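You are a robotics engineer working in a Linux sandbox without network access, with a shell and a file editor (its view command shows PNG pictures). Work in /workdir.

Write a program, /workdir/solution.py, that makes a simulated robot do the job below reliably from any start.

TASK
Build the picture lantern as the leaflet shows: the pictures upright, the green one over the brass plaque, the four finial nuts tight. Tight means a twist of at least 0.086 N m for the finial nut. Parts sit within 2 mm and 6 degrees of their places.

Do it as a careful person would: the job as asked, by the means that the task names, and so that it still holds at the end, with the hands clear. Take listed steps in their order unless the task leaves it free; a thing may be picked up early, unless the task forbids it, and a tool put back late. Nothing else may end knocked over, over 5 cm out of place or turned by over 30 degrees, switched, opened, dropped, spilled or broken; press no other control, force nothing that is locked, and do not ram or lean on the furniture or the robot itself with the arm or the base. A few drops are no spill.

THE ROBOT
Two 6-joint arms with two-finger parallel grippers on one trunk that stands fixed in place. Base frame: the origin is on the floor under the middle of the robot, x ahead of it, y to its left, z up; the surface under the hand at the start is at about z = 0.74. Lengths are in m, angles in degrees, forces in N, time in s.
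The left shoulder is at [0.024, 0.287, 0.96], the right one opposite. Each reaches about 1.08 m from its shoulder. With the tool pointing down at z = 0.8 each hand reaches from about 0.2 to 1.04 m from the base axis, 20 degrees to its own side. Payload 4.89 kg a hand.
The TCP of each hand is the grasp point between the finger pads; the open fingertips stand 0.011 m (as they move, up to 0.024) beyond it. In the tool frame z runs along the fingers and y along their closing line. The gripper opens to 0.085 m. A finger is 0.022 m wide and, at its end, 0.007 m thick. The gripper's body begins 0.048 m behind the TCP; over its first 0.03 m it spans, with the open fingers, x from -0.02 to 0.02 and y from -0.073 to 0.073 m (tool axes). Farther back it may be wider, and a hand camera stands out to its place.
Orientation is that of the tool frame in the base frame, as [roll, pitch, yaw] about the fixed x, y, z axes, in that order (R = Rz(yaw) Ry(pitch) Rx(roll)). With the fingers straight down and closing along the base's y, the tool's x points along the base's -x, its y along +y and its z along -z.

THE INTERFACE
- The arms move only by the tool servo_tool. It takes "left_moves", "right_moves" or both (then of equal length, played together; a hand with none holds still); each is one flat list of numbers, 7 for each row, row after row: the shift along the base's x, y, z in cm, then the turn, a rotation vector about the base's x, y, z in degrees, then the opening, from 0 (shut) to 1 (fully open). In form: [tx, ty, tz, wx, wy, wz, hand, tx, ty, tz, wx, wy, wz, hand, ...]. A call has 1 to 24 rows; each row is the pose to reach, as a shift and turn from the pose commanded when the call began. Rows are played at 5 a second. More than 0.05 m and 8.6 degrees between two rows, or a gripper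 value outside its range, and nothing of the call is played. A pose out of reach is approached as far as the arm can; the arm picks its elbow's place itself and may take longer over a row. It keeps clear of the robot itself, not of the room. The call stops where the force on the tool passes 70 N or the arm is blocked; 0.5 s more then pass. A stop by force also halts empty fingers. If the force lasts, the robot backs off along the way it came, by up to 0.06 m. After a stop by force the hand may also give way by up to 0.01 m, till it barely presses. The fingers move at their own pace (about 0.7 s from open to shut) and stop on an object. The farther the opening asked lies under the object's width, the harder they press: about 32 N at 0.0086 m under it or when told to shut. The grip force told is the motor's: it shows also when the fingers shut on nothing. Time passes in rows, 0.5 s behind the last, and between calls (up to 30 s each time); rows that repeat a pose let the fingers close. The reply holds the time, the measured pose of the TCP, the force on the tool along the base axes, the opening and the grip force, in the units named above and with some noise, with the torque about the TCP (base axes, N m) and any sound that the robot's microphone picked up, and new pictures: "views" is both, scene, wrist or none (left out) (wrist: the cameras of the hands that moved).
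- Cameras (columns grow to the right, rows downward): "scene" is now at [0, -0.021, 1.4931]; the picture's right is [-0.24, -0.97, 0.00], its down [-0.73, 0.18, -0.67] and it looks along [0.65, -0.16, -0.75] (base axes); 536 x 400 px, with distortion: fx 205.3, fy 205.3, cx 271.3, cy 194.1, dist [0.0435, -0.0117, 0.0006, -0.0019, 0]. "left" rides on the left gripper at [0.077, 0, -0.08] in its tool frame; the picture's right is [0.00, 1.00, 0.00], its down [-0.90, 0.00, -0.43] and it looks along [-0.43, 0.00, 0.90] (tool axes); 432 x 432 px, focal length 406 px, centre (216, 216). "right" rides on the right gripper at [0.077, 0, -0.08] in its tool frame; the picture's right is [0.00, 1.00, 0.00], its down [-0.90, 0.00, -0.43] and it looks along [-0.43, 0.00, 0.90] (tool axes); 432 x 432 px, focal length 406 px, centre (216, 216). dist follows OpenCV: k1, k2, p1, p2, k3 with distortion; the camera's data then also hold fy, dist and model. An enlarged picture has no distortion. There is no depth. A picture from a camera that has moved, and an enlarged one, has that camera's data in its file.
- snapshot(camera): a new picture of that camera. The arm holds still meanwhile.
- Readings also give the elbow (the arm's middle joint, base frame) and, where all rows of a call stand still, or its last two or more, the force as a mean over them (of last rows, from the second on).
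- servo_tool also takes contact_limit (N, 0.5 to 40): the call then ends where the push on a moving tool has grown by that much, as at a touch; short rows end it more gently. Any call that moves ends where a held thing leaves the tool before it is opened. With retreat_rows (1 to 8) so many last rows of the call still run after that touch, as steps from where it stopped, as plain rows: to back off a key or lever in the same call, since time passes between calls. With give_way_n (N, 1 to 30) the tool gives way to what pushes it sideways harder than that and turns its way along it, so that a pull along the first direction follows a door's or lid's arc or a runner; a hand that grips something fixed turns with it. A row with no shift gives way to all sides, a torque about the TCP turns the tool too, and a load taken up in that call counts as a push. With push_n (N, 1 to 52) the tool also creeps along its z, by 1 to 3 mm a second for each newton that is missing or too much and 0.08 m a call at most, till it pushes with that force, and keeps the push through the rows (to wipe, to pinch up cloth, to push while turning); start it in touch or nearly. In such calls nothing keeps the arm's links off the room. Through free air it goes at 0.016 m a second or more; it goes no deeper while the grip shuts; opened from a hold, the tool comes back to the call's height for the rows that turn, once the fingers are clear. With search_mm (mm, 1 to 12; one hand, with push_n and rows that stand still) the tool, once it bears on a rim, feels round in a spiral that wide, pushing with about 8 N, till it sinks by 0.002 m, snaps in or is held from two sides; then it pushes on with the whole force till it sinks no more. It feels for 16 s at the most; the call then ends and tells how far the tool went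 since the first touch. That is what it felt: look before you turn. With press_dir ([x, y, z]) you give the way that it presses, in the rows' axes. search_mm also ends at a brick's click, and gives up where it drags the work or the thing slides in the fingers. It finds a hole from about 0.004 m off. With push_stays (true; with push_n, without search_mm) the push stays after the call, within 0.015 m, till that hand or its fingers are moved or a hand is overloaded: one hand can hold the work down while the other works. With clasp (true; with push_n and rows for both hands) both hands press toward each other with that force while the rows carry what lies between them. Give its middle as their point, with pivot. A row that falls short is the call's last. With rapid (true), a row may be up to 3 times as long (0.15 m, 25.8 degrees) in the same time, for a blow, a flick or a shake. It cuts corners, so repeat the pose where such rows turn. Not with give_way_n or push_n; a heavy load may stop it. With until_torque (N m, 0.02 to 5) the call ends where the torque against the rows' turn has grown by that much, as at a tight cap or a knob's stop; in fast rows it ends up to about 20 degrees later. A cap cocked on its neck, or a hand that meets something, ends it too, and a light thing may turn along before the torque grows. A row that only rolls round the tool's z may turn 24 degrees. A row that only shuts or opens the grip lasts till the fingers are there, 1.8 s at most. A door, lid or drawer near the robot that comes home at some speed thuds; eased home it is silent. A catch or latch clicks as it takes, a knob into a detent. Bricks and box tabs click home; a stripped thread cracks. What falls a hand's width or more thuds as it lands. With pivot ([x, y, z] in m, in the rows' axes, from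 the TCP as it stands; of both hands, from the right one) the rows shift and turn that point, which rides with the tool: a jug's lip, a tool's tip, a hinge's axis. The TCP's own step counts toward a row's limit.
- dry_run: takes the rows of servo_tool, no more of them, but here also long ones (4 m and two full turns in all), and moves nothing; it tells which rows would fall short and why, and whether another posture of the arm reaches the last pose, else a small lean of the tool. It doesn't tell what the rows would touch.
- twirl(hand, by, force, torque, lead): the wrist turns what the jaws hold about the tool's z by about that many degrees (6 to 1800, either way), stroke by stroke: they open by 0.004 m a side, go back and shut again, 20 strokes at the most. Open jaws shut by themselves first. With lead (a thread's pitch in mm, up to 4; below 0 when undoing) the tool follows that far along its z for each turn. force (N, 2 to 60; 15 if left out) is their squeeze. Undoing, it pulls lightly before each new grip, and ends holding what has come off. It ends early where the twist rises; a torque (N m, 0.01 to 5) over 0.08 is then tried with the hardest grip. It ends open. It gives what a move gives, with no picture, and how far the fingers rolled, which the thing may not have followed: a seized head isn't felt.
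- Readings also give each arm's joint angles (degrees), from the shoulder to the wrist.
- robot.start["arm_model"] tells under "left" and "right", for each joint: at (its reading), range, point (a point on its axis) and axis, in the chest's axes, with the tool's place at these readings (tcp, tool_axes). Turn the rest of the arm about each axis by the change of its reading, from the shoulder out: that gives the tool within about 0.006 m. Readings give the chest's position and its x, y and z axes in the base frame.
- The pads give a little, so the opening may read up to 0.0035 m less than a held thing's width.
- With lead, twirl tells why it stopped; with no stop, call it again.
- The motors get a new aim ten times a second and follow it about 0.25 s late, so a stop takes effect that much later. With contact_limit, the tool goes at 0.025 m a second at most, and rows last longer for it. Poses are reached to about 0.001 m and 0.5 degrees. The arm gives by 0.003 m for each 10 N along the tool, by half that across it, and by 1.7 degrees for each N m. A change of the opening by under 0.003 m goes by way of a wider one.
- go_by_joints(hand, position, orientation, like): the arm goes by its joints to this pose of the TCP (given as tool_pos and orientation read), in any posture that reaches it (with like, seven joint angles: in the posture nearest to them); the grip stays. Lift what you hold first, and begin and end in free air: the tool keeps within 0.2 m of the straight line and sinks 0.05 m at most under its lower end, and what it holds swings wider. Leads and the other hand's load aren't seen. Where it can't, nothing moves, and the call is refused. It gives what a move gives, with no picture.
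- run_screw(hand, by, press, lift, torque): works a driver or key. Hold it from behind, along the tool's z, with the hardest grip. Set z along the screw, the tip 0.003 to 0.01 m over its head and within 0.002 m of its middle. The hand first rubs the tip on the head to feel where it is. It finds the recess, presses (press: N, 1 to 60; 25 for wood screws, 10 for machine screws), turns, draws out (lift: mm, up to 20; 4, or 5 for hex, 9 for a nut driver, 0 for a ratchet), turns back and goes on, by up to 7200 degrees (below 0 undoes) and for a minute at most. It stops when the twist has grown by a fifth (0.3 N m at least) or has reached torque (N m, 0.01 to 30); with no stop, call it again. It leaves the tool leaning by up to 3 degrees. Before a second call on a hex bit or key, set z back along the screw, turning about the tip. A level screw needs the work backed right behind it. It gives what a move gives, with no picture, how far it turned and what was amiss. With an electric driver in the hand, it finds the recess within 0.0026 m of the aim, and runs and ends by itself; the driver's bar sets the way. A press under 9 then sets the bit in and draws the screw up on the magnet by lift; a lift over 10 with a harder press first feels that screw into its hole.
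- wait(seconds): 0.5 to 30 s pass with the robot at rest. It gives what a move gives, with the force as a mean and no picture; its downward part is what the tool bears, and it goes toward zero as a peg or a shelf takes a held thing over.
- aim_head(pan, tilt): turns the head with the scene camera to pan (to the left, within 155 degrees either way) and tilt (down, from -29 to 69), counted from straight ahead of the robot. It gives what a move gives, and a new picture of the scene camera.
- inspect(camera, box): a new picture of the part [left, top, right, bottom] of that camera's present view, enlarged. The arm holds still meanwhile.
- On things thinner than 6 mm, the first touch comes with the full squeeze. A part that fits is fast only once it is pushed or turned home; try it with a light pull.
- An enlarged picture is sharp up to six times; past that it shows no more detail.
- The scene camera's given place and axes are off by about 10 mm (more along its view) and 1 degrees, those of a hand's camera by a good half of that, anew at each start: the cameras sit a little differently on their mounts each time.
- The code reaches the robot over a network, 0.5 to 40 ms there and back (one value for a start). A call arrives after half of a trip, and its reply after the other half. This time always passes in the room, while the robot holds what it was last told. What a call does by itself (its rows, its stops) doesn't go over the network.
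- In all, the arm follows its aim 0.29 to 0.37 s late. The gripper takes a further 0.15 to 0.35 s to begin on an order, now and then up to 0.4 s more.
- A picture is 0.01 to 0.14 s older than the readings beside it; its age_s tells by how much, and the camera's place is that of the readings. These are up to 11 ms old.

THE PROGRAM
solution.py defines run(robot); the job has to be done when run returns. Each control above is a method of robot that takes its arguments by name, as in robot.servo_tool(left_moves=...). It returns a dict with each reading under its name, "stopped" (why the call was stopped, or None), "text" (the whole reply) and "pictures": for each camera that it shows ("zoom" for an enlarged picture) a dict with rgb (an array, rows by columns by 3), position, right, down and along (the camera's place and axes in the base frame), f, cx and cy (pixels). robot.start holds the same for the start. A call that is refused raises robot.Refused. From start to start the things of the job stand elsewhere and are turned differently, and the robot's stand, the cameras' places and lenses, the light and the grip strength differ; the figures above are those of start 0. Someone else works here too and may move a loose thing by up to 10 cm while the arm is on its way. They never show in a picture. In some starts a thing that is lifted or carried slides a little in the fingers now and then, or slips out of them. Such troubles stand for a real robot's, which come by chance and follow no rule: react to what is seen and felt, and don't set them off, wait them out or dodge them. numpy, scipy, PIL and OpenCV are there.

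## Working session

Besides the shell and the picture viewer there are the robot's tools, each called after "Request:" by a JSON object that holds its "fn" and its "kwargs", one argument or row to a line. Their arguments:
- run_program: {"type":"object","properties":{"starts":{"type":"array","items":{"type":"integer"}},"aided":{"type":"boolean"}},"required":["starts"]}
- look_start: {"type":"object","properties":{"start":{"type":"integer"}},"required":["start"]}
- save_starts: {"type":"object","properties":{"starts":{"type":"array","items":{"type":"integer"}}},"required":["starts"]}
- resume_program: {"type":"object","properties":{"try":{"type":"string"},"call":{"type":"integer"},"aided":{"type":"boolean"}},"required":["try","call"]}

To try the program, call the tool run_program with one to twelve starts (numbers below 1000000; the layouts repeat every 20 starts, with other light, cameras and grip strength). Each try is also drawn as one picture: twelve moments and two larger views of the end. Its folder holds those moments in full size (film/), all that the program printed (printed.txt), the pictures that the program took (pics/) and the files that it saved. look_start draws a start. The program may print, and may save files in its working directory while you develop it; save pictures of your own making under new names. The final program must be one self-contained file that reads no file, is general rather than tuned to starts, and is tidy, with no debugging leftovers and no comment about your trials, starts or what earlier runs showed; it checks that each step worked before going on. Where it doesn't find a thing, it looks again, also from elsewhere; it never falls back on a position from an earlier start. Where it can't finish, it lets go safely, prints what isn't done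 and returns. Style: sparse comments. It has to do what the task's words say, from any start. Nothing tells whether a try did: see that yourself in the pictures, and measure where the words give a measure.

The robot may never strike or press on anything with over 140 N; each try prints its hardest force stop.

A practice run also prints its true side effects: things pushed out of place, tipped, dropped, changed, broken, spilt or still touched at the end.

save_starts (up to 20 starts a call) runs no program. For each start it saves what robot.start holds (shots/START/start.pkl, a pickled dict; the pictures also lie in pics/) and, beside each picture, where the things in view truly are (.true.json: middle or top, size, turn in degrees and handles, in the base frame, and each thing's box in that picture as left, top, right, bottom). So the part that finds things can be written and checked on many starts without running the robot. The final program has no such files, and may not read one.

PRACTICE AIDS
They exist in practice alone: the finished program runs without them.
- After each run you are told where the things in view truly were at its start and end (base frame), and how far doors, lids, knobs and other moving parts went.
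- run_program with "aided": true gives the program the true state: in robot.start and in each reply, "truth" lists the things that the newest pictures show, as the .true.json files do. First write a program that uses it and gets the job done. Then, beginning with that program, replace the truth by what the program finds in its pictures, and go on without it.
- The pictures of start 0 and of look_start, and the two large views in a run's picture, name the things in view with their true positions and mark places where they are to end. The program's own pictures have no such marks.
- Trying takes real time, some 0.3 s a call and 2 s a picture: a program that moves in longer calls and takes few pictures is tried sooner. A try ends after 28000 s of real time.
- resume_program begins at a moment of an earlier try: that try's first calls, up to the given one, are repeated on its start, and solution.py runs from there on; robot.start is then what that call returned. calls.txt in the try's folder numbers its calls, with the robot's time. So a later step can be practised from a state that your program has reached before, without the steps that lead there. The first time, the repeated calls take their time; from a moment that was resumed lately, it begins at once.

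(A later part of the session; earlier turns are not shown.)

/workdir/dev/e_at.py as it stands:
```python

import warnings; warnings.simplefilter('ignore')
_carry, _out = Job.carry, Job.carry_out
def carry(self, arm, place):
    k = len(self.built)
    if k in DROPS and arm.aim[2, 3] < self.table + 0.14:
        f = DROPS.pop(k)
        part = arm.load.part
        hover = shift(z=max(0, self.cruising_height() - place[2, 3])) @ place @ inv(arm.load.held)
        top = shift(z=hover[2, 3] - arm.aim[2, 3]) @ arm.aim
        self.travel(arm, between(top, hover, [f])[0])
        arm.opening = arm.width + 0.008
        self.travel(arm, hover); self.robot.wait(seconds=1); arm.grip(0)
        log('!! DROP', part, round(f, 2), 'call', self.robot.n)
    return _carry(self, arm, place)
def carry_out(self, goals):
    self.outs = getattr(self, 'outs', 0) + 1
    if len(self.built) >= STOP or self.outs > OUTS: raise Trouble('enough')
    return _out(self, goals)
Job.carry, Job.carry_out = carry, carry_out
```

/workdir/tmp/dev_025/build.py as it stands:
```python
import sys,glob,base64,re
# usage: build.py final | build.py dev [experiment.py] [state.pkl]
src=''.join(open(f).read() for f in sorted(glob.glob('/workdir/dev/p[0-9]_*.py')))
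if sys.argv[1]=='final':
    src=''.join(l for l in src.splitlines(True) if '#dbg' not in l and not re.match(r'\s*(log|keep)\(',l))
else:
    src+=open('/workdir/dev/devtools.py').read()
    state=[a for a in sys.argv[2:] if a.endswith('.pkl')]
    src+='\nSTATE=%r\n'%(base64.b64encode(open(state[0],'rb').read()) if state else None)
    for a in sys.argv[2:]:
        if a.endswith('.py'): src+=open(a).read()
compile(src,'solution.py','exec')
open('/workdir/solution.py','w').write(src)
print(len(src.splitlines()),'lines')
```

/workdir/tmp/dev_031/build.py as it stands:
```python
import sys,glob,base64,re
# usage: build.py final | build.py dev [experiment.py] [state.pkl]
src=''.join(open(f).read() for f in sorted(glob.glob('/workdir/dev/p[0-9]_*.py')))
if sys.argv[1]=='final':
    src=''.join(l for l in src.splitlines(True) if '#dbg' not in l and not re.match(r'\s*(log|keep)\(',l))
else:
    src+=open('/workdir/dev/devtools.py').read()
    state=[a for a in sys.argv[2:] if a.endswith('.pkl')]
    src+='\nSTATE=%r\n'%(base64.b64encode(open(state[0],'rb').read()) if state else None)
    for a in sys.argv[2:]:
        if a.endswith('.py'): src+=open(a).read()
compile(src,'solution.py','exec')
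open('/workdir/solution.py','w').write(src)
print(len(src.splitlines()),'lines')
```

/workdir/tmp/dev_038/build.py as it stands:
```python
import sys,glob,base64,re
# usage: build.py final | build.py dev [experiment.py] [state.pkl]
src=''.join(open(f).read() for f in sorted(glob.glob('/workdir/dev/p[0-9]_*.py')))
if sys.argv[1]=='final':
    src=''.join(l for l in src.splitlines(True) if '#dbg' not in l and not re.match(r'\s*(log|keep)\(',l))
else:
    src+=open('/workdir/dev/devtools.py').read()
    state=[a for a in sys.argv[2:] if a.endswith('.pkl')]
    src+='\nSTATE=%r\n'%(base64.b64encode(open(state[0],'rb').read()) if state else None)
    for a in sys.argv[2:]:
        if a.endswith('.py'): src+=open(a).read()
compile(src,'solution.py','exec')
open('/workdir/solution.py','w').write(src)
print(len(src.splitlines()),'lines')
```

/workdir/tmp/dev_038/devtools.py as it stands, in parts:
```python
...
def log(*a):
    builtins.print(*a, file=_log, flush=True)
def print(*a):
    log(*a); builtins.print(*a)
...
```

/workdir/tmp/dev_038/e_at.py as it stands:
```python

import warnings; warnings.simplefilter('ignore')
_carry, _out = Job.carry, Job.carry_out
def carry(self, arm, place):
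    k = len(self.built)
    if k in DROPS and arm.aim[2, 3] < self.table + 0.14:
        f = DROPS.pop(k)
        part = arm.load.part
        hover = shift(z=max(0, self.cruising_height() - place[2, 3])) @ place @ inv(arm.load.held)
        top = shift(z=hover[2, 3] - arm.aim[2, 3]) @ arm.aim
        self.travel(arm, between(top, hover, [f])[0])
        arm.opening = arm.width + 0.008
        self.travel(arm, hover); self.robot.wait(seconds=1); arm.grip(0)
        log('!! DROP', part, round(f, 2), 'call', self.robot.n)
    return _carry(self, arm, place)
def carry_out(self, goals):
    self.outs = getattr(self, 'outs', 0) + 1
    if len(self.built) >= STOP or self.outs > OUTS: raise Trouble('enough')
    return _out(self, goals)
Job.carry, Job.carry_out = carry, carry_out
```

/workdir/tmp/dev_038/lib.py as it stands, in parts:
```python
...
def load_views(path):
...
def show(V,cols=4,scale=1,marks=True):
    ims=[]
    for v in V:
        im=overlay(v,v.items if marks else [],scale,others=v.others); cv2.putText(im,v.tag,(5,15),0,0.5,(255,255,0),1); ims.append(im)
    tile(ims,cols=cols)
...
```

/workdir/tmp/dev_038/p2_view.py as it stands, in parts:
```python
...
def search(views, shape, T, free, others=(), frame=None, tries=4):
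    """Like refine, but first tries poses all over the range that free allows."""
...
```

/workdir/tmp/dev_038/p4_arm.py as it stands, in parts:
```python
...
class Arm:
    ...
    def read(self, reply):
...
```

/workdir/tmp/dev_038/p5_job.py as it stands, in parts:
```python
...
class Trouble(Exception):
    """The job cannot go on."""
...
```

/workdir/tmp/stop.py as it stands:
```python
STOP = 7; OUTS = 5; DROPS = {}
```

```bash
cd /workdir && python3 - <<'E'
def sub(f,a,b):
    s=open(f).read(); assert s.count(a)==1,(f,a,s.count(a)); open(f,'w').write(s.replace(a,b))
sub('dev/e_at.py',"""    self.outs = getattr(self, 'outs', 0) + 1
    if len(self.built) >= STOP or self.outs > OUTS: raise Trouble('enough')
""","""    self.outs = getattr(self, 'outs', []) + [len(self.built)]
    if len(self.built) >= STOP or self.outs.count(len(self.built)) > OUTS: raise Trouble('enough')
""")
E
cat > tmp/brief.sh <<'E'
d=${1:-$(ls -d /workdir/runs/* | tail -1)}; echo $d; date
python3 - $d <<'P'
import sys,re
last=None
for l in open(sys.argv[1]+'/log.txt'):
    l=l.rstrip()
    m=re.search(r'!! DROP (.*) [\d.]+ call',l)
    if m: last=m.group(1)
    if l.startswith('TRUTH'):
        print('   TRUTH','; '.join(t for t in l[6:].split('; ') if t.startswith('base') or (last and t.startswith(last)) or (re.search(r't(\d+)$',t) and int(re.search(r't(\d+)$',t).group(1))>6))[:330])
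    elif l.startswith(('!!','SIDE','DRAG','PLAN','Stopped','== saved built')) or re.search('examine|gripped|upright',l): print(l[:150])
P
E
echo "STOP = 6; OUTS = 4; DROPS = {0:0.88, 1:0.88, 2:0.85, 5:0.8}" > tmp/stop.py; python3 dev/build.py dev dev/e_at.py tmp/stop.py runs/030_start152/state_ready.pkl
```

```text
1836 lines
```

Request:
{"fn": "resume_program", "kwargs": {
  "try": "030_start152",
  "call": 50,
  "aided": true
}}

```text
start 152: the program ran to its end; ended at 730 s after 314 calls; force stops 0; side effects: none; picture: runs/039_start152/film.png
truly, at the start (base frame, m): lantern base middle [0.734, 0.041, 0.799], turned -80.0 degrees; battery tea light middle [0.63, -0.177, 0.758], turned -8.0 degrees; diffuser tube middle [0.75, -0.112, 0.77], turned 19.0 degrees; corner post middle [0.851, -0.214, 0.792], turned -121.0 degrees; corner post middle [0.828, -0.253, 0.792], turned -121.0 degrees; corner post middle [0.805, -0.291, 0.792], turned -121.0 degrees; corner post middle [0.782, -0.33, 0.792], turned -121.0 degrees; spring panel middle [0.773, 0.222, 0.786], turned -1.0 degrees; summer panel middle [0.776, 0.326, 0.786], turned -1.0 degrees; autumn panel middle [0.772, 0.17, 0.786], turned -1.0 degrees; winter panel middle [0.775, 0.277, 0.786], turned -1.0 degrees; lantern roof middle [0.619, -0.305, 0.76], turned 170.0 degrees; finial nut middle [0.668, 0.185, 0.752], turned -164.0 degrees; finial nut middle [0.519, 0.243, 0.752], turned -16.0 degrees; peg board middle [0.816, -0.272, 0.755], turned -121.0 degrees; panel rack middle [0.774, 0.25, 0.752], turned -91.0 degrees
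truly, at the end (base frame, m): lantern base middle [0.734, 0.041, 0.799], turned -80.0 degrees; diffuser tube middle [0.735, 0.041, 0.79], turned 174.0 degrees; corner post middle [0.703, -0.005, 0.8], turned -170.0 degrees; corner post middle [0.688, 0.073, 0.8], turned -80.0 degrees; corner post middle [0.767, 0.087, 0.8], turned -170.0 degrees; corner post middle [0.781, 0.009, 0.8], turned -80.0 degrees; spring panel middle [0.773, 0.222, 0.786], turned -1.0 degrees; summer panel middle [0.776, 0.326, 0.786], turned -1.0 degrees; autumn panel middle [0.772, 0.17, 0.786], turned -1.0 degrees; winter panel middle [0.775, 0.277, 0.786], turned -1.0 degrees; lantern roof middle [0.619, -0.305, 0.76], turned 170.0 degrees; finial nut middle [0.668, 0.185, 0.752], turned -164.0 degrees; finial nut middle [0.616, 0.06, 0.752], turned -103.0 degrees; finial nut middle [0.519, 0.243, 0.752], turned -16.0 degrees
Stopped: enough.
Not done: blue panel, orange panel, yellow panel, green panel, roof, nut, nut, nut, nut.
```

```bash
cd /workdir && bash tmp/brief.sh; echo "STOP = 12; OUTS = 4; DROPS = {6:0.85, 9:0.8, 10:0.85, 11:0.85}" > tmp/stop.py; python3 dev/build.py dev dev/e_at.py tmp/stop.py runs/030_start153/state_built6.pkl
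```

```text
/workdir/runs/039_start152
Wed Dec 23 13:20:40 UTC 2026
PLAN light  right cost 2.06 headings 3 10 lean 0 call 50 94.2
   gripped 0.037 [ 0.13 -0.1   0.06] [ 0.21 -0.28  0.16] mm [0.1  0.2  0.18] deg
!! DROP light 0.88 call 63
== saved built1 at call 69 time 129.5
PLAN tube  right cost 0.12 headings -5 10 lean 0 call 69 129.5
   gripped 0.0456 [-0.07 -0.03  0.19] [ 0.31  0.52 -0.5 ] mm [-0.1  -0.2  -0.19] deg
!! DROP tube 0.88 call 82
!! LOST tube call 94
   TRUTH base [0.734, 0.041, 0.799] y-80 t0; tube [0.86, -0.135, 0.762] y-157 t90
   examine tube tilt 153 [ 0.838 -0.138  0.811] 0.45 -> 0.82 [ 871.29 -162.45  761.74] mm [-89.53  -3.19  23.04] deg
SIDE tube right cost 6.30 heading -67 tilt 0 hold [ -0.   -14.25  -4.  ] mm [-90. -90.   0.] deg call 123
   gripped 0.0444 [ 0.49 -0.11  1.27] [ 0.12 -0.32 -0.55] mm [0.01 0.05 0.11] deg
PLAN tube  left cost 4.90 headings 0 10 lean 0 call 134 253.8
   gripped 0.0442 [ 0.22 -0.09  0.26] [ 0.08 -0.1  -0.1 ] mm [-0.12  0.23 -0.07] deg
== saved built2 at call 159 time 303.7
PLAN post  right cost 1.79 headings 59 10 lean 14 call 159 303.7
   gripped 0.018 [ 0.13 -0.04 -0.01] [-0.4   0.4   0.02] mm [ 0.09  0.08 -0.26] deg
!! DROP post 0.85 call 172
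!! LOST post call 184
   TRUTH base [0.734, 0.041, 0.799] y-80 t0; post [0.837, 0.093, 0.749] y-152 t90; post [0.828, -0.253, 0.792] y-121 t0; post [0.805, -0.291, 0.792] y-121 t0; post [0.782, -0.33, 0.792] y-121 t0
   examine post tilt 92 [0.836 0.094 0.749] 0.65 -> 0.71 [880.56 100.   748.66] mm [ 89.88  -0.92 -81.18] deg
PLAN post  right cost 1.79 headings 58 10 lean 14 call 213 406.2
   gripped 0.0182 [ 0.17 -0.11 -0.03] [-0.11 -0.08 -0.39] mm [ 0.08 -0.2   0.05] deg
== saved built3 at call 243 time 471.0
PLAN post  right cost 0.25 headings -31 10 lean 0 call 243 471.0
   gripped 0.018 [0.06 0.02 0.07] [-0.08 -0.06 -0.04] mm [ 0.1  -0.01 -0.13] deg
== saved built4 at call 267 time 517.2
PLAN post  right cost 0.25 headings -31 10 lean 0 call 267 517.2
   gripped 0.0178 [0.17 0.06 0.16] [ 0.47 -0.06 -0.02] mm [ 0.   -0.12  0.24] deg
== saved built5 at call 289 time 559.9
SIDE post left cost 7.73 heading 9 tilt 1 hold [ 0.  16.9  8.5] mm [ 90. -90.   0.] deg call 289
!! LOST post call 295
   TRUTH base [0.734, 0.041, 0.799] y-80 t0; post [0.837, 0.093, 0.749] y-152 t90; post [0.688, 0.073, 0.8] y-80 t0; post [0.767, 0.087, 0.8] y-170 t0; post [0.78, 0.009, 0.8] y-80 t0
   examine post tilt 168 [0.817 0.097 0.79 ] 0.68 -> 0.73 [880.5  100.11 749.35] mm [ 90.04  -0.6  -81.16] deg
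SIDE post left cost 10.53 heading 9 tilt 15 hold [ -0.   -20.18  13.91] mm [-180.   75.  -90.] deg call 324
   gripped 0.0177 [0.05 0.03 0.07] [ 0.5   0.12 -0.36] mm [-0.04 -0.    0.04] deg
PLAN post  right cost 2.91 headings -90 10 lean 14 call 334 663.5
   gripped 0.0181 [0.33 0.12 0.15] [-0.08 -0.2  -0.34] mm [-0.22  0.12  0.12] deg
== saved built6 at call 359 time 716.8
Stopped: enough.
   TRUTH base [0.734, 0.041, 0.799] y-80 t0; post [0.703, -0.005, 0.8] y-170 t0; post [0.688, 0.073, 0.8] y-80 t0; post [0.767, 0.087, 0.8] y-170 t0; post [0.781, 0.009, 0.8] y-80 t0
1836 lines
```

Request:
{"fn": "resume_program", "kwargs": {
  "try": "030_start153",
  "call": 187,
  "aided": true
}}

```text
start 153: the program ran to its end; ended at 694 s after 135 calls; force stops 0; side effects: none; picture: runs/040_start153/film.png
truly, at the start (base frame, m): lantern base middle [0.713, 0.061, 0.799], turned 65.0 degrees; battery tea light middle [0.55, 0.008, 0.758], turned -53.0 degrees; diffuser tube middle [0.646, 0.211, 0.77], turned -69.0 degrees; corner post middle [0.785, -0.064, 0.792], turned -91.0 degrees; corner post middle [0.784, -0.109, 0.792], turned -91.0 degrees; corner post middle [0.783, -0.154, 0.792], turned -91.0 degrees; corner post middle [0.782, -0.199, 0.792], turned -91.0 degrees; spring panel middle [0.719, 0.347, 0.786], turned -8.0 degrees; summer panel middle [0.733, 0.45, 0.786], turned -8.0 degrees; autumn panel middle [0.711, 0.296, 0.786], turned -8.0 degrees; winter panel middle [0.726, 0.401, 0.786], turned -8.0 degrees; lantern roof middle [0.618, -0.14, 0.76], turned -142.0 degrees; finial nut middle [0.603, 0.517, 0.752], turned 131.0 degrees; finial nut middle [0.839, 0.363, 0.752], turned -7.0 degrees; finial nut middle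 [0.609, 0.285, 0.752], turned 82.0 degrees; finial nut middle [0.505, 0.314, 0.752], turned -54.0 degrees
truly, at the end (base frame, m): lantern base middle [0.714, 0.06, 0.799], turned 65.0 degrees; diffuser tube middle [0.713, 0.062, 0.79], turned -95.0 degrees; corner post middle [0.766, 0.08, 0.8], turned 155.0 degrees; corner post middle [0.66, 0.041, 0.8], turned 155.0 degrees; corner post middle [0.732, 0.007, 0.8], turned -115.0 degrees; corner post middle [0.694, 0.114, 0.8], turned 154.0 degrees; spring panel middle [0.719, 0.347, 0.786], turned -8.0 degrees; summer panel middle [0.733, 0.45, 0.786], turned -8.0 degrees; autumn panel middle [0.711, 0.296, 0.786], turned -8.0 degrees; winter panel middle [0.721, 0.039, 0.84], turned 51.0 degrees; lantern roof middle [0.618, -0.14, 0.76], turned -142.0 degrees; finial nut middle [0.603, 0.517, 0.752], turned 131.0 degrees; finial nut middle [0.839, 0.363, 0.752], turned -7.0 degrees; finial nut middle [0.609, 0.285, 0.752], turned 82.0 degrees; finial nut middle [0.505, 0.314, 0.752], turned -54.0 degrees
Stopped: no blue panel was found.
Not done: blue panel, orange panel, yellow panel, green panel, roof, nut, nut, nut, nut.
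```

```bash
cd /workdir && bash tmp/brief.sh; cp tmp/final_038.py solution.py
```

```text
/workdir/runs/040_start153
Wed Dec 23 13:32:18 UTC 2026
PLAN blue panel  left cost 3.28 headings -8 -25 lean 0 call 187 382.6
   gripped 0.0035 [ 0.03 -0.16  0.12] [0.44 0.49 0.36] mm [-0.21  0.2  -0.11] deg
!! DROP blue panel 0.85 call 200
!! LOST blue panel call 212
   TRUTH base [0.714, 0.06, 0.799] y65 t0; blue panel [0.721, 0.039, 0.84] y51 t67
   examine blue panel tilt 16 [0.727 0.04  0.808] 0.32 -> 0.22 [751.2   72.99 821.54] mm [-64.95  13.35 151.49] deg
   examine blue panel tilt 13 [0.718 0.032 0.871] 0.43 -> 0.25 [702.88  13.71 858.03] mm [-128.23  -10.97  -32.48] deg
   examine blue panel tilt 5 [0.703 0.027 0.858] 0.35 -> 0.26 [751.58  62.92 809.26] mm [ 53.66 -15.36 -28.9 ] deg
   examine blue panel tilt 158 [0.729 0.051 0.848] 0.37 -> 0.17 [711.42  31.77 878.81] mm [167.22  -7.82 176.54] deg
   examine blue panel tilt 30 [0.718 0.034 0.812] 0.45 -> 0.19 [739.7   69.02 803.73] mm [ 53.35 -12.81 -29.01] deg
   examine blue panel tilt 13 [0.737 0.045 0.808] 0.36 -> 0.18 [733.76  73.42 815.72] mm [-57.2    9.25 162.59] deg
Stopped: no blue panel was found.
   TRUTH base [0.714, 0.06, 0.799] y65 t0; blue panel [0.721, 0.039, 0.84] y51 t67
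```

```bash
cd /workdir && md5sum solution.py tmp/final_038.py && cat > tmp/v1.py <<'E'
exec(open('/workdir/dev/lib.py').read())
V=load_views('/workdir/runs/040_start153/views.pkl')
print([(i,v.tag) for i,v in enumerate(V)][8:24])
E=[v for v in V if v.tag=='examine']
show(E[:6],cols=3,marks=False)
E
python3 tmp/v1.py
```

```text
746ab344935370dd1d6acc0f0324ef67  solution.py
746ab344935370dd1d6acc0f0324ef67  tmp/final_038.py
[(8, 'survey'), (9, 'survey'), (10, 'survey'), (11, 'survey'), (12, 'survey'), (13, 'survey'), (14, 'survey'), (15, 'survey'), (16, 'examine'), (17, 'examine'), (18, 'examine'), (19, 'examine'), (20, 'examine'), (21, 'examine'), (22, 'examine'), (23, 'examine')]
```

View /workdir/tmp/a.png

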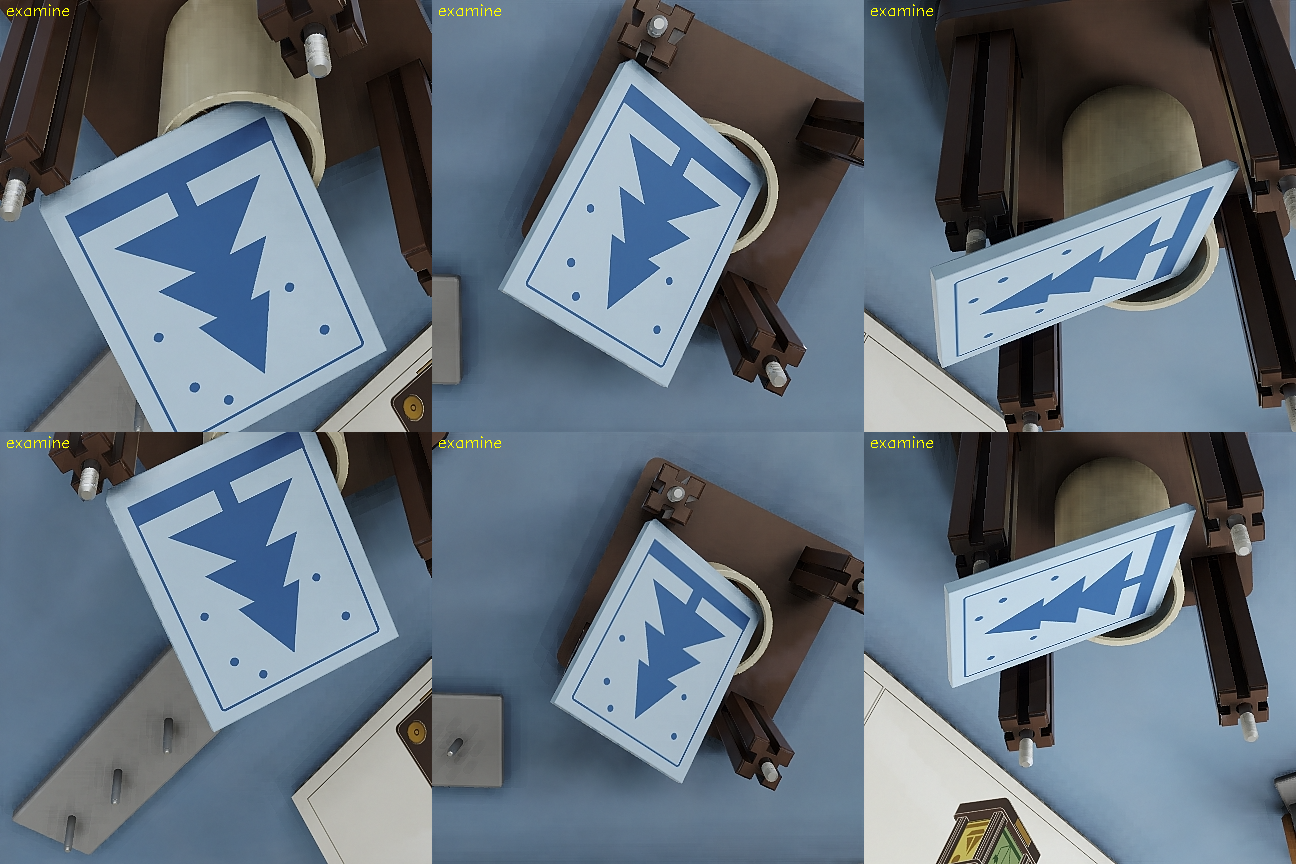

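```bash
cd /workdir && md5sum solution.py tmp/final_038.py && wc -l solution.py && ls runs | tail -5
```

```text
746ab344935370dd1d6acc0f0324ef67  solution.py
746ab344935370dd1d6acc0f0324ef67  tmp/final_038.py
1707 solution.py
038_start213
038_start214
038_start215
039_start152
040_start153
```

Request:
{"fn": "run_program", "kwargs": {
  "starts": [216,217,218,219,200,201]
}}

```text
start 216: the program ran to its end; ended at 1444 s after 413 calls; force stops 0; side effects: none; picture: runs/041_start216/film.png
truly, at the start (base frame, m): lantern base middle [0.602, 0.118, 0.799], turned -112.0 degrees; battery tea light middle [0.383, -0.006, 0.758], turned -136.0 degrees; diffuser tube middle [0.348, 0.102, 0.77], turned -82.0 degrees; corner post middle [0.663, -0.07, 0.792], turned -92.0 degrees; corner post middle [0.661, -0.115, 0.792], turned -92.0 degrees; corner post middle [0.66, -0.16, 0.792], turned -92.0 degrees; corner post middle [0.658, -0.205, 0.792], turned -92.0 degrees; spring panel middle [0.606, 0.353, 0.786], turned -5.0 degrees; summer panel middle [0.616, 0.457, 0.786], turned -5.0 degrees; autumn panel middle [0.602, 0.301, 0.786], turned -5.0 degrees; winter panel middle [0.611, 0.408, 0.786], turned -5.0 degrees; lantern roof middle [0.474, -0.171, 0.76], turned 139.0 degrees; finial nut middle [0.614, 0.225, 0.752], turned -47.0 degrees; finial nut middle [0.509, 0.324, 0.752], turned 109.0 degrees; finial nut middle [0.71, 0.33, 0.752], turned -165.0 degrees; finial nut middle [0.577, 0.519, 0.752], turned 67.0 degrees
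truly, at the end (base frame, m): lantern base middle [0.6, 0.12, 0.799], turned -118.0 degrees; corner post middle [0.584, 0.174, 0.8], turned 153.0 degrees; corner post middle [0.547, 0.103, 0.8], turned -118.0 degrees; corner post middle [0.617, 0.065, 0.8], turned 152.0 degrees; spring panel middle [0.565, 0.138, 0.801], turned 62.0 degrees; summer panel middle [0.582, 0.084, 0.801], turned -28.0 degrees; autumn panel middle [0.636, 0.101, 0.801], turned 62.0 degrees; winter panel middle [0.62, 0.155, 0.801], turned -28.0 degrees; lantern roof middle [0.601, 0.12, 0.864], turned 152.0 degrees; finial nut middle [0.547, 0.103, 0.862], turned 1.0 degrees; finial nut middle [0.655, 0.137, 0.862], turned 63.0 degrees; finial nut middle [0.617, 0.066, 0.862], turned 142.0 degrees; finial nut middle [0.584, 0.174, 0.862], turned 52.0 degrees
The lantern is built.

start 217: the program ran to its end; ended at 1512 s after 446 calls; force stops 0; side effects: none; picture: runs/041_start217/film.png
truly, at the start (base frame, m): lantern base middle [0.65, 0.027, 0.799], turned -121.0 degrees; battery tea light middle [0.568, 0.178, 0.758], turned -74.0 degrees; diffuser tube middle [0.809, -0.012, 0.77], turned -16.0 degrees; corner post middle [0.735, -0.175, 0.792], turned -70.0 degrees; corner post middle [0.75, -0.217, 0.792], turned -70.0 degrees; corner post middle [0.765, -0.26, 0.792], turned -70.0 degrees; corner post middle [0.781, -0.302, 0.792], turned -70.0 degrees; spring panel middle [0.674, 0.206, 0.786], turned -2.0 degrees; summer panel middle [0.678, 0.31, 0.786], turned -2.0 degrees; autumn panel middle [0.672, 0.154, 0.786], turned -2.0 degrees; winter panel middle [0.676, 0.261, 0.786], turned -2.0 degrees; lantern roof middle [0.539, -0.273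, 0.76], turned -124.0 degrees; finial nut middle [0.781, 0.098, 0.752], turned -80.0 degrees; finial nut middle [0.582, 0.277, 0.752], turned -19.0 degrees; finial nut middle [0.765, 0.454, 0.752], turned 121.0 degrees; panel rack middle [0.675, 0.233, 0.752], turned -92.0 degrees
truly, at the end (base frame, m): lantern base middle [0.65, 0.031, 0.799], turned -126.0 degrees; battery tea light middle [0.65, 0.031, 0.774], turned -114.0 degrees; corner post middle [0.595, 0.022, 0.8], turned -126.0 degrees; corner post middle [0.641, 0.087, 0.8], turned -35.0 degrees; corner post middle [0.66, -0.025, 0.8], turned -35.0 degrees; corner post middle [0.706, 0.04, 0.8], turned -126.0 degrees; spring panel middle [0.618, 0.054, 0.801], turned 55.0 degrees; summer panel middle [0.627, -0.002, 0.801], turned -36.0 degrees; winter panel middle [0.674, 0.063, 0.801], turned -36.0 degrees; lantern roof middle [0.651, 0.032, 0.864], turned -126.0 degrees; finial nut middle [0.641, 0.087, 0.862], turned 111.0 degrees; finial nut middle [0.594, 0.022, 0.862], turned -127.0 degrees; finial nut middle [0.66, -0.025, 0.862], turned -80.0 degrees; finial nut middle [0.706, 0.04, 0.862], turned 60.0 degrees
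The lantern is built.

start 218: the program ran to its end; ended at 1469 s after 452 calls; force stops 0; side effects: none; picture: runs/041_start218/film.png
truly, at the start (base frame, m): lantern base middle [0.602, -0.049, 0.799], turned 9.0 degrees; battery tea light middle [0.591, -0.228, 0.758], turned -154.0 degrees; diffuser tube middle [0.693, -0.165, 0.77], turned 48.0 degrees; corner post middle [0.763, -0.279, 0.792], turned -97.0 degrees; corner post middle [0.757, -0.323, 0.792], turned -97.0 degrees; corner post middle [0.751, -0.368, 0.792], turned -97.0 degrees; corner post middle [0.745, -0.413, 0.792], turned -97.0 degrees; spring panel middle [0.766, 0.137, 0.786], turned -2.0 degrees; summer panel middle [0.769, 0.241, 0.786], turned -2.0 degrees; autumn panel middle [0.764, 0.085, 0.786], turned -2.0 degrees; winter panel middle [0.767, 0.191, 0.786], turned -2.0 degrees; lantern roof middle [0.463, -0.301, 0.76], turned -176.0 degrees; finial nut middle [0.694, 0.157, 0.752], turned 110.0 degrees; finial nut middle [0.561, 0.049, 0.752], turned -170.0 degrees; finial nut middle [0.526, 0.327, 0.752], turned -67.0 degrees; finial nut middle [0.621, 0.125, 0.752], turned 75.0 degrees
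truly, at the end (base frame, m): lantern base middle [0.601, -0.048, 0.799], turned 7.0 degrees; corner post middle [0.557, -0.013, 0.8], turned -83.0 degrees; corner post middle [0.566, -0.092, 0.8], turned -174.0 degrees; corner post middle [0.646, -0.083, 0.8], turned -84.0 degrees; spring panel middle [0.606, -0.088, 0.801], turned 7.0 degrees; summer panel middle [0.641, -0.044, 0.801], turned -83.0 degrees; winter panel middle [0.562, -0.053, 0.801], turned -83.0 degrees; lantern roof middle [0.601, -0.048, 0.864], turned -173.0 degrees; finial nut middle [0.557, -0.012, 0.862], turned 86.0 degrees; finial nut middle [0.645, -0.083, 0.862], turned -135.0 degrees; finial nut middle [0.636, -0.003, 0.862], turned -89.0 degrees; finial nut middle [0.566, -0.092, 0.862], turned 62.0 degrees
The lantern is built.

start 219: the program ran to its end; ended at 1464 s after 419 calls; force stops 0; side effects: none; picture: runs/041_start219/film.png
truly, at the start (base frame, m): lantern base middle [0.459, 0.043, 0.799], turned 164.0 degrees; battery tea light middle [0.488, -0.079, 0.758], turned -106.0 degrees; diffuser tube middle [0.593, -0.038, 0.77], turned 37.0 degrees; corner post middle [0.64, -0.207, 0.792], turned -102.0 degrees; corner post middle [0.631, -0.251, 0.792], turned -102.0 degrees; corner post middle [0.621, -0.295, 0.792], turned -102.0 degrees; corner post middle [0.612, -0.339, 0.792], turned -102.0 degrees; spring panel middle [0.603, 0.244, 0.786], turned 9.0 degrees; summer panel middle [0.587, 0.347, 0.786], turned 9.0 degrees; autumn panel middle [0.61, 0.192, 0.786], turned 9.0 degrees; winter panel middle [0.595, 0.298, 0.786], turned 9.0 degrees; lantern roof middle [0.452, -0.305, 0.76], turned -43.0 degrees; finial nut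 middle [0.76, 0.287, 0.752], turned 50.0 degrees; finial nut middle [0.678, 0.199, 0.752], turned 1.0 degrees; finial nut middle [0.49, 0.3, 0.752], turned -178.0 degrees; finial nut middle [0.661, 0.004, 0.752], turned -141.0 degrees
truly, at the end (base frame, m): lantern base middle [0.458, 0.044, 0.799], turned 161.0 degrees; corner post middle [0.407, 0.018, 0.8], turned 162.0 degrees; corner post middle [0.483, -0.008, 0.8], turned 160.0 degrees; corner post middle [0.433, 0.094, 0.8], turned -109.0 degrees; spring panel middle [0.47, 0.081, 0.801], turned -18.0 degrees; summer panel middle [0.42, 0.056, 0.801], turned 72.0 degrees; autumn panel middle [0.445, 0.005, 0.801], turned -19.0 degrees; winter panel middle [0.497, 0.031, 0.801], turned 71.0 degrees; lantern roof middle [0.458, 0.044, 0.864], turned -19.0 degrees; finial nut middle [0.509, 0.068, 0.862], turned 12.0 degrees; finial nut middle [0.483, -0.008, 0.862], turned -46.0 degrees; finial nut middle [0.433, 0.094, 0.862], turned 147.0 degrees; finial nut middle [0.407, 0.018, 0.862], turned 176.0 degrees
The lantern is built.

start 200: the program ran to its end; ended at 1604 s after 507 calls; force stops 0; side effects: none; picture: runs/041_start200/film.png
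truly, at the start (base frame, m): lantern base middle [0.696, -0.139, 0.799], turned 6.0 degrees; battery tea light middle [0.736, -0.007, 0.758], turned 159.0 degrees; diffuser tube middle [0.695, -0.279, 0.77], turned -143.0 degrees; corner post middle [0.809, -0.29, 0.792], turned -104.0 degrees; corner post middle [0.798, -0.334, 0.792], turned -104.0 degrees; corner post middle [0.787, -0.378, 0.792], turned -104.0 degrees; corner post middle [0.776, -0.421, 0.792], turned -104.0 degrees; spring panel middle [0.747, 0.137, 0.786], turned 0.0 degrees; summer panel middle [0.747, 0.241, 0.786], turned 0.0 degrees; autumn panel middle [0.746, 0.085, 0.786], turned 0.0 degrees; winter panel middle [0.747, 0.192, 0.786], turned 0.0 degrees; lantern roof middle [0.66, -0.456, 0.76], turned 75.0 degrees; finial nut middle [0.569, -0.103, 0.752], turned -179.0 degrees; finial nut middle [0.823, 0.057, 0.752], turned 150.0 degrees; finial nut middle [0.55, 0.245, 0.752], turned 144.0 degrees; finial nut middle [0.605, 0.112, 0.752], turned 136.0 degrees
truly, at the end (base frame, m): lantern base middle [0.695, -0.139, 0.799], turned 5.0 degrees; corner post middle [0.659, -0.181, 0.8], turned -175.0 degrees; corner post middle [0.739, -0.174, 0.8], turned -85.0 degrees; corner post middle [0.731, -0.095, 0.8], turned -174.0 degrees; corner post middle [0.651, -0.102, 0.8], turned -85.0 degrees; spring panel middle [0.699, -0.178, 0.801], turned 5.0 degrees; winter panel middle [0.655, -0.142, 0.801], turned -85.0 degrees; lantern roof middle [0.695, -0.137, 0.864], turned 95.0 degrees; finial nut middle [0.738, -0.174, 0.862], turned 153.0 degrees; finial nut middle [0.659, -0.181, 0.862], turned 136.0 degrees; finial nut middle [0.731, -0.094, 0.862], turned 123.0 degrees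; finial nut middle [0.651, -0.102, 0.862], turned 121.0 degrees
The lantern is built.

start 201: the program ran to its end; ended at 1555 s after 460 calls; force stops 0; side effects: none; picture: runs/041_start201/film.png
truly, at the start (base frame, m): lantern base middle [0.501, 0.025, 0.799], turned 18.0 degrees; battery tea light middle [0.515, -0.212, 0.758], turned -57.0 degrees; diffuser tube middle [0.667, -0.215, 0.77], turned -124.0 degrees; corner post middle [0.727, -0.297, 0.792], turned -80.0 degrees; corner post middle [0.735, -0.342, 0.792], turned -80.0 degrees; corner post middle [0.743, -0.386, 0.792], turned -80.0 degrees; corner post middle [0.751, -0.43, 0.792], turned -80.0 degrees; spring panel middle [0.558, 0.204, 0.786], turned 7.0 degrees; summer panel middle [0.545, 0.307, 0.786], turned 7.0 degrees; autumn panel middle [0.565, 0.152, 0.786], turned 7.0 degrees; winter panel middle [0.551, 0.258, 0.786], turned 7.0 degrees; lantern roof middle [0.599, -0.396, 0.76], turned -13.0 degrees; finial nut middle [0.393, -0.128, 0.752], turned -69.0 degrees; finial nut middle [0.639, -0.047, 0.752], turned 118.0 degrees; finial nut middle [0.52, -0.082, 0.752], turned -171.0 degrees; finial nut middle [0.683, -0.083, 0.752], turned -60.0 degrees
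truly, at the end (base frame, m): lantern base middle [0.5, 0.026, 0.799], turned 16.0 degrees; corner post middle [0.527, 0.076, 0.8], turned 17.0 degrees; corner post middle [0.45, 0.053, 0.8], turned 16.0 degrees; corner post middle [0.472, -0.023, 0.8], turned 16.0 degrees; autumn panel middle [0.489, 0.065, 0.801], turned 17.0 degrees; winter panel middle [0.461, 0.015, 0.801], turned -74.0 degrees; lantern roof middle [0.5, 0.027, 0.864], turned 16.0 degrees; finial nut middle [0.472, -0.023, 0.862], turned -79.0 degrees; finial nut middle [0.45, 0.054, 0.862], turned 109.0 degrees; finial nut middle [0.549, -0.001, 0.862], turned 114.0 degrees; finial nut middle [0.527, 0.076, 0.862], turned -61.0 degrees
The lantern is built.
```

```bash
cd /workdir && md5sum solution.py tmp/final_038.py && ls runs | tail -7 && for d in runs/041_*; do echo "== $d"; cat $d/printed.txt | tail -20; done; cat tmp/why.py; cat tmp/ends.py
```

```text
746ab344935370dd1d6acc0f0324ef67  solution.py
746ab344935370dd1d6acc0f0324ef67  tmp/final_038.py
040_start153
041_start200
041_start201
041_start216
041_start217
041_start218
041_start219
== runs/041_start200
The lantern is built.
== runs/041_start201
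The lantern is built.
== runs/041_start216
The lantern is built.
== runs/041_start217
The lantern is built.
== runs/041_start218
The lantern is built.
== runs/041_start219
The lantern is built.
# usage: why.py RUNPREFIX : the calls and pictures before each new look round
import sys,glob,cv2,numpy as np
rows=[]
for d in sorted(glob.glob('runs/%s*'%sys.argv[1])):
    C=[l.split() for l in open(d+'/calls.txt')]
    P=[p for p in sorted(glob.glob(d+'/pics/*.png'),key=lambda p:int(p.split('/')[-1].split('_')[0])) if '/000_' not in p]
    shots=[c for c in C if c[3] in('snapshot','inspect')]
    assert len(P)==len(shots),(len(P),len(shots))
    for k,c in enumerate(shots):
        if k>8 and c[3]=='snapshot' and shots[k-1][3]=='inspect':
            n=int(c[0]); print(d[5:],n,' '.join('%s:%s'%(x[0],x[3][:5]) for x in C[n-24:n]))
            ims=[]
            for j in range(k-4,k):
                im=cv2.resize(cv2.imread(P[j]),(300,300)); cv2.putText(im,'%s call %s %ss'%(d[-3:],shots[j][0],shots[j][1]),(4,16),0,0.5,(0,255,255),1); ims.append(im)
            rows.append(np.hstack(ims))
if rows: cv2.imwrite('tmp/a.png',np.vstack(rows))
import sys,glob,cv2,numpy as np
ims=[]
for d in sorted(glob.glob('runs/%s*'%sys.argv[1])):
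    P=sorted(glob.glob(d+'/pics/*.png'),key=lambda p:int(p.split('/')[-1].split('_')[0]))
    for p in P[-2:]:
        im=cv2.resize(cv2.imread(p),(380,380)); cv2.putText(im,d[-3:],(4,18),0,0.6,(0,255,255),2); ims.append(im)
while len(ims)%4: ims.append(ims[0]*0)
cv2.imwrite('tmp/b.png',np.vstack([np.hstack(ims[i:i+4]) for i in range(0,len(ims),4)]))
```

```bash
cd /workdir && rm -f tmp/a.png && python3 tmp/why.py 041; python3 tmp/ends.py 041; ls -la tmp/a.png tmp/b.png; ls runs/041_start201 runs/041_start201/film
```

```text
041_start200 68 45:inspe 46:servo 47:inspe 48:servo 49:inspe 50:servo 51:inspe 52:servo 53:servo 54:inspe 55:servo 56:servo 57:servo 58:inspe 59:servo 60:go_by 61:servo 62:inspe 63:servo 64:servo 65:servo 66:servo 67:servo 68:snaps
041_start200 323 300:servo 301:servo 302:servo 303:servo 304:servo 305:servo 306:servo 307:servo 308:inspe 309:inspe 310:servo 311:inspe 312:servo 313:go_by 314:servo 315:inspe 316:servo 317:servo 318:servo 319:servo 320:servo 321:servo 322:servo 323:snaps
041_start201 346 323:servo 324:servo 325:twirl 326:twirl 327:twirl 328:servo 329:servo 330:servo 331:servo 332:servo 333:inspe 334:inspe 335:servo 336:inspe 337:servo 338:go_by 339:servo 340:inspe 341:servo 342:servo 343:servo 344:servo 345:servo 346:snaps
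041_start218 203 180:go_by 181:servo 182:servo 183:servo 184:servo 185:servo 186:servo 187:servo 188:servo 189:inspe 190:inspe 191:servo 192:servo 193:inspe 194:servo 195:go_by 196:servo 197:inspe 198:servo 199:servo 200:servo 201:servo 202:servo 203:snaps
-rw-r--r-- 1 agent agent 1792692 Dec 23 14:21 tmp/a.png
-rw-r--r-- 1 agent agent 2133124 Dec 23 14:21 tmp/b.png
runs/041_start201:
calls.txt
film
film.png
pics
printed.txt
solution.py

runs/041_start201/film:
00_0s.png
01_36s.png
02_77s.png
03_130s.png
04_186s.png
05_269s.png
06_419s.png
07_582s.png
08_857s.png
09_1075s.png
10_1318s.png
11_1555s.png
```

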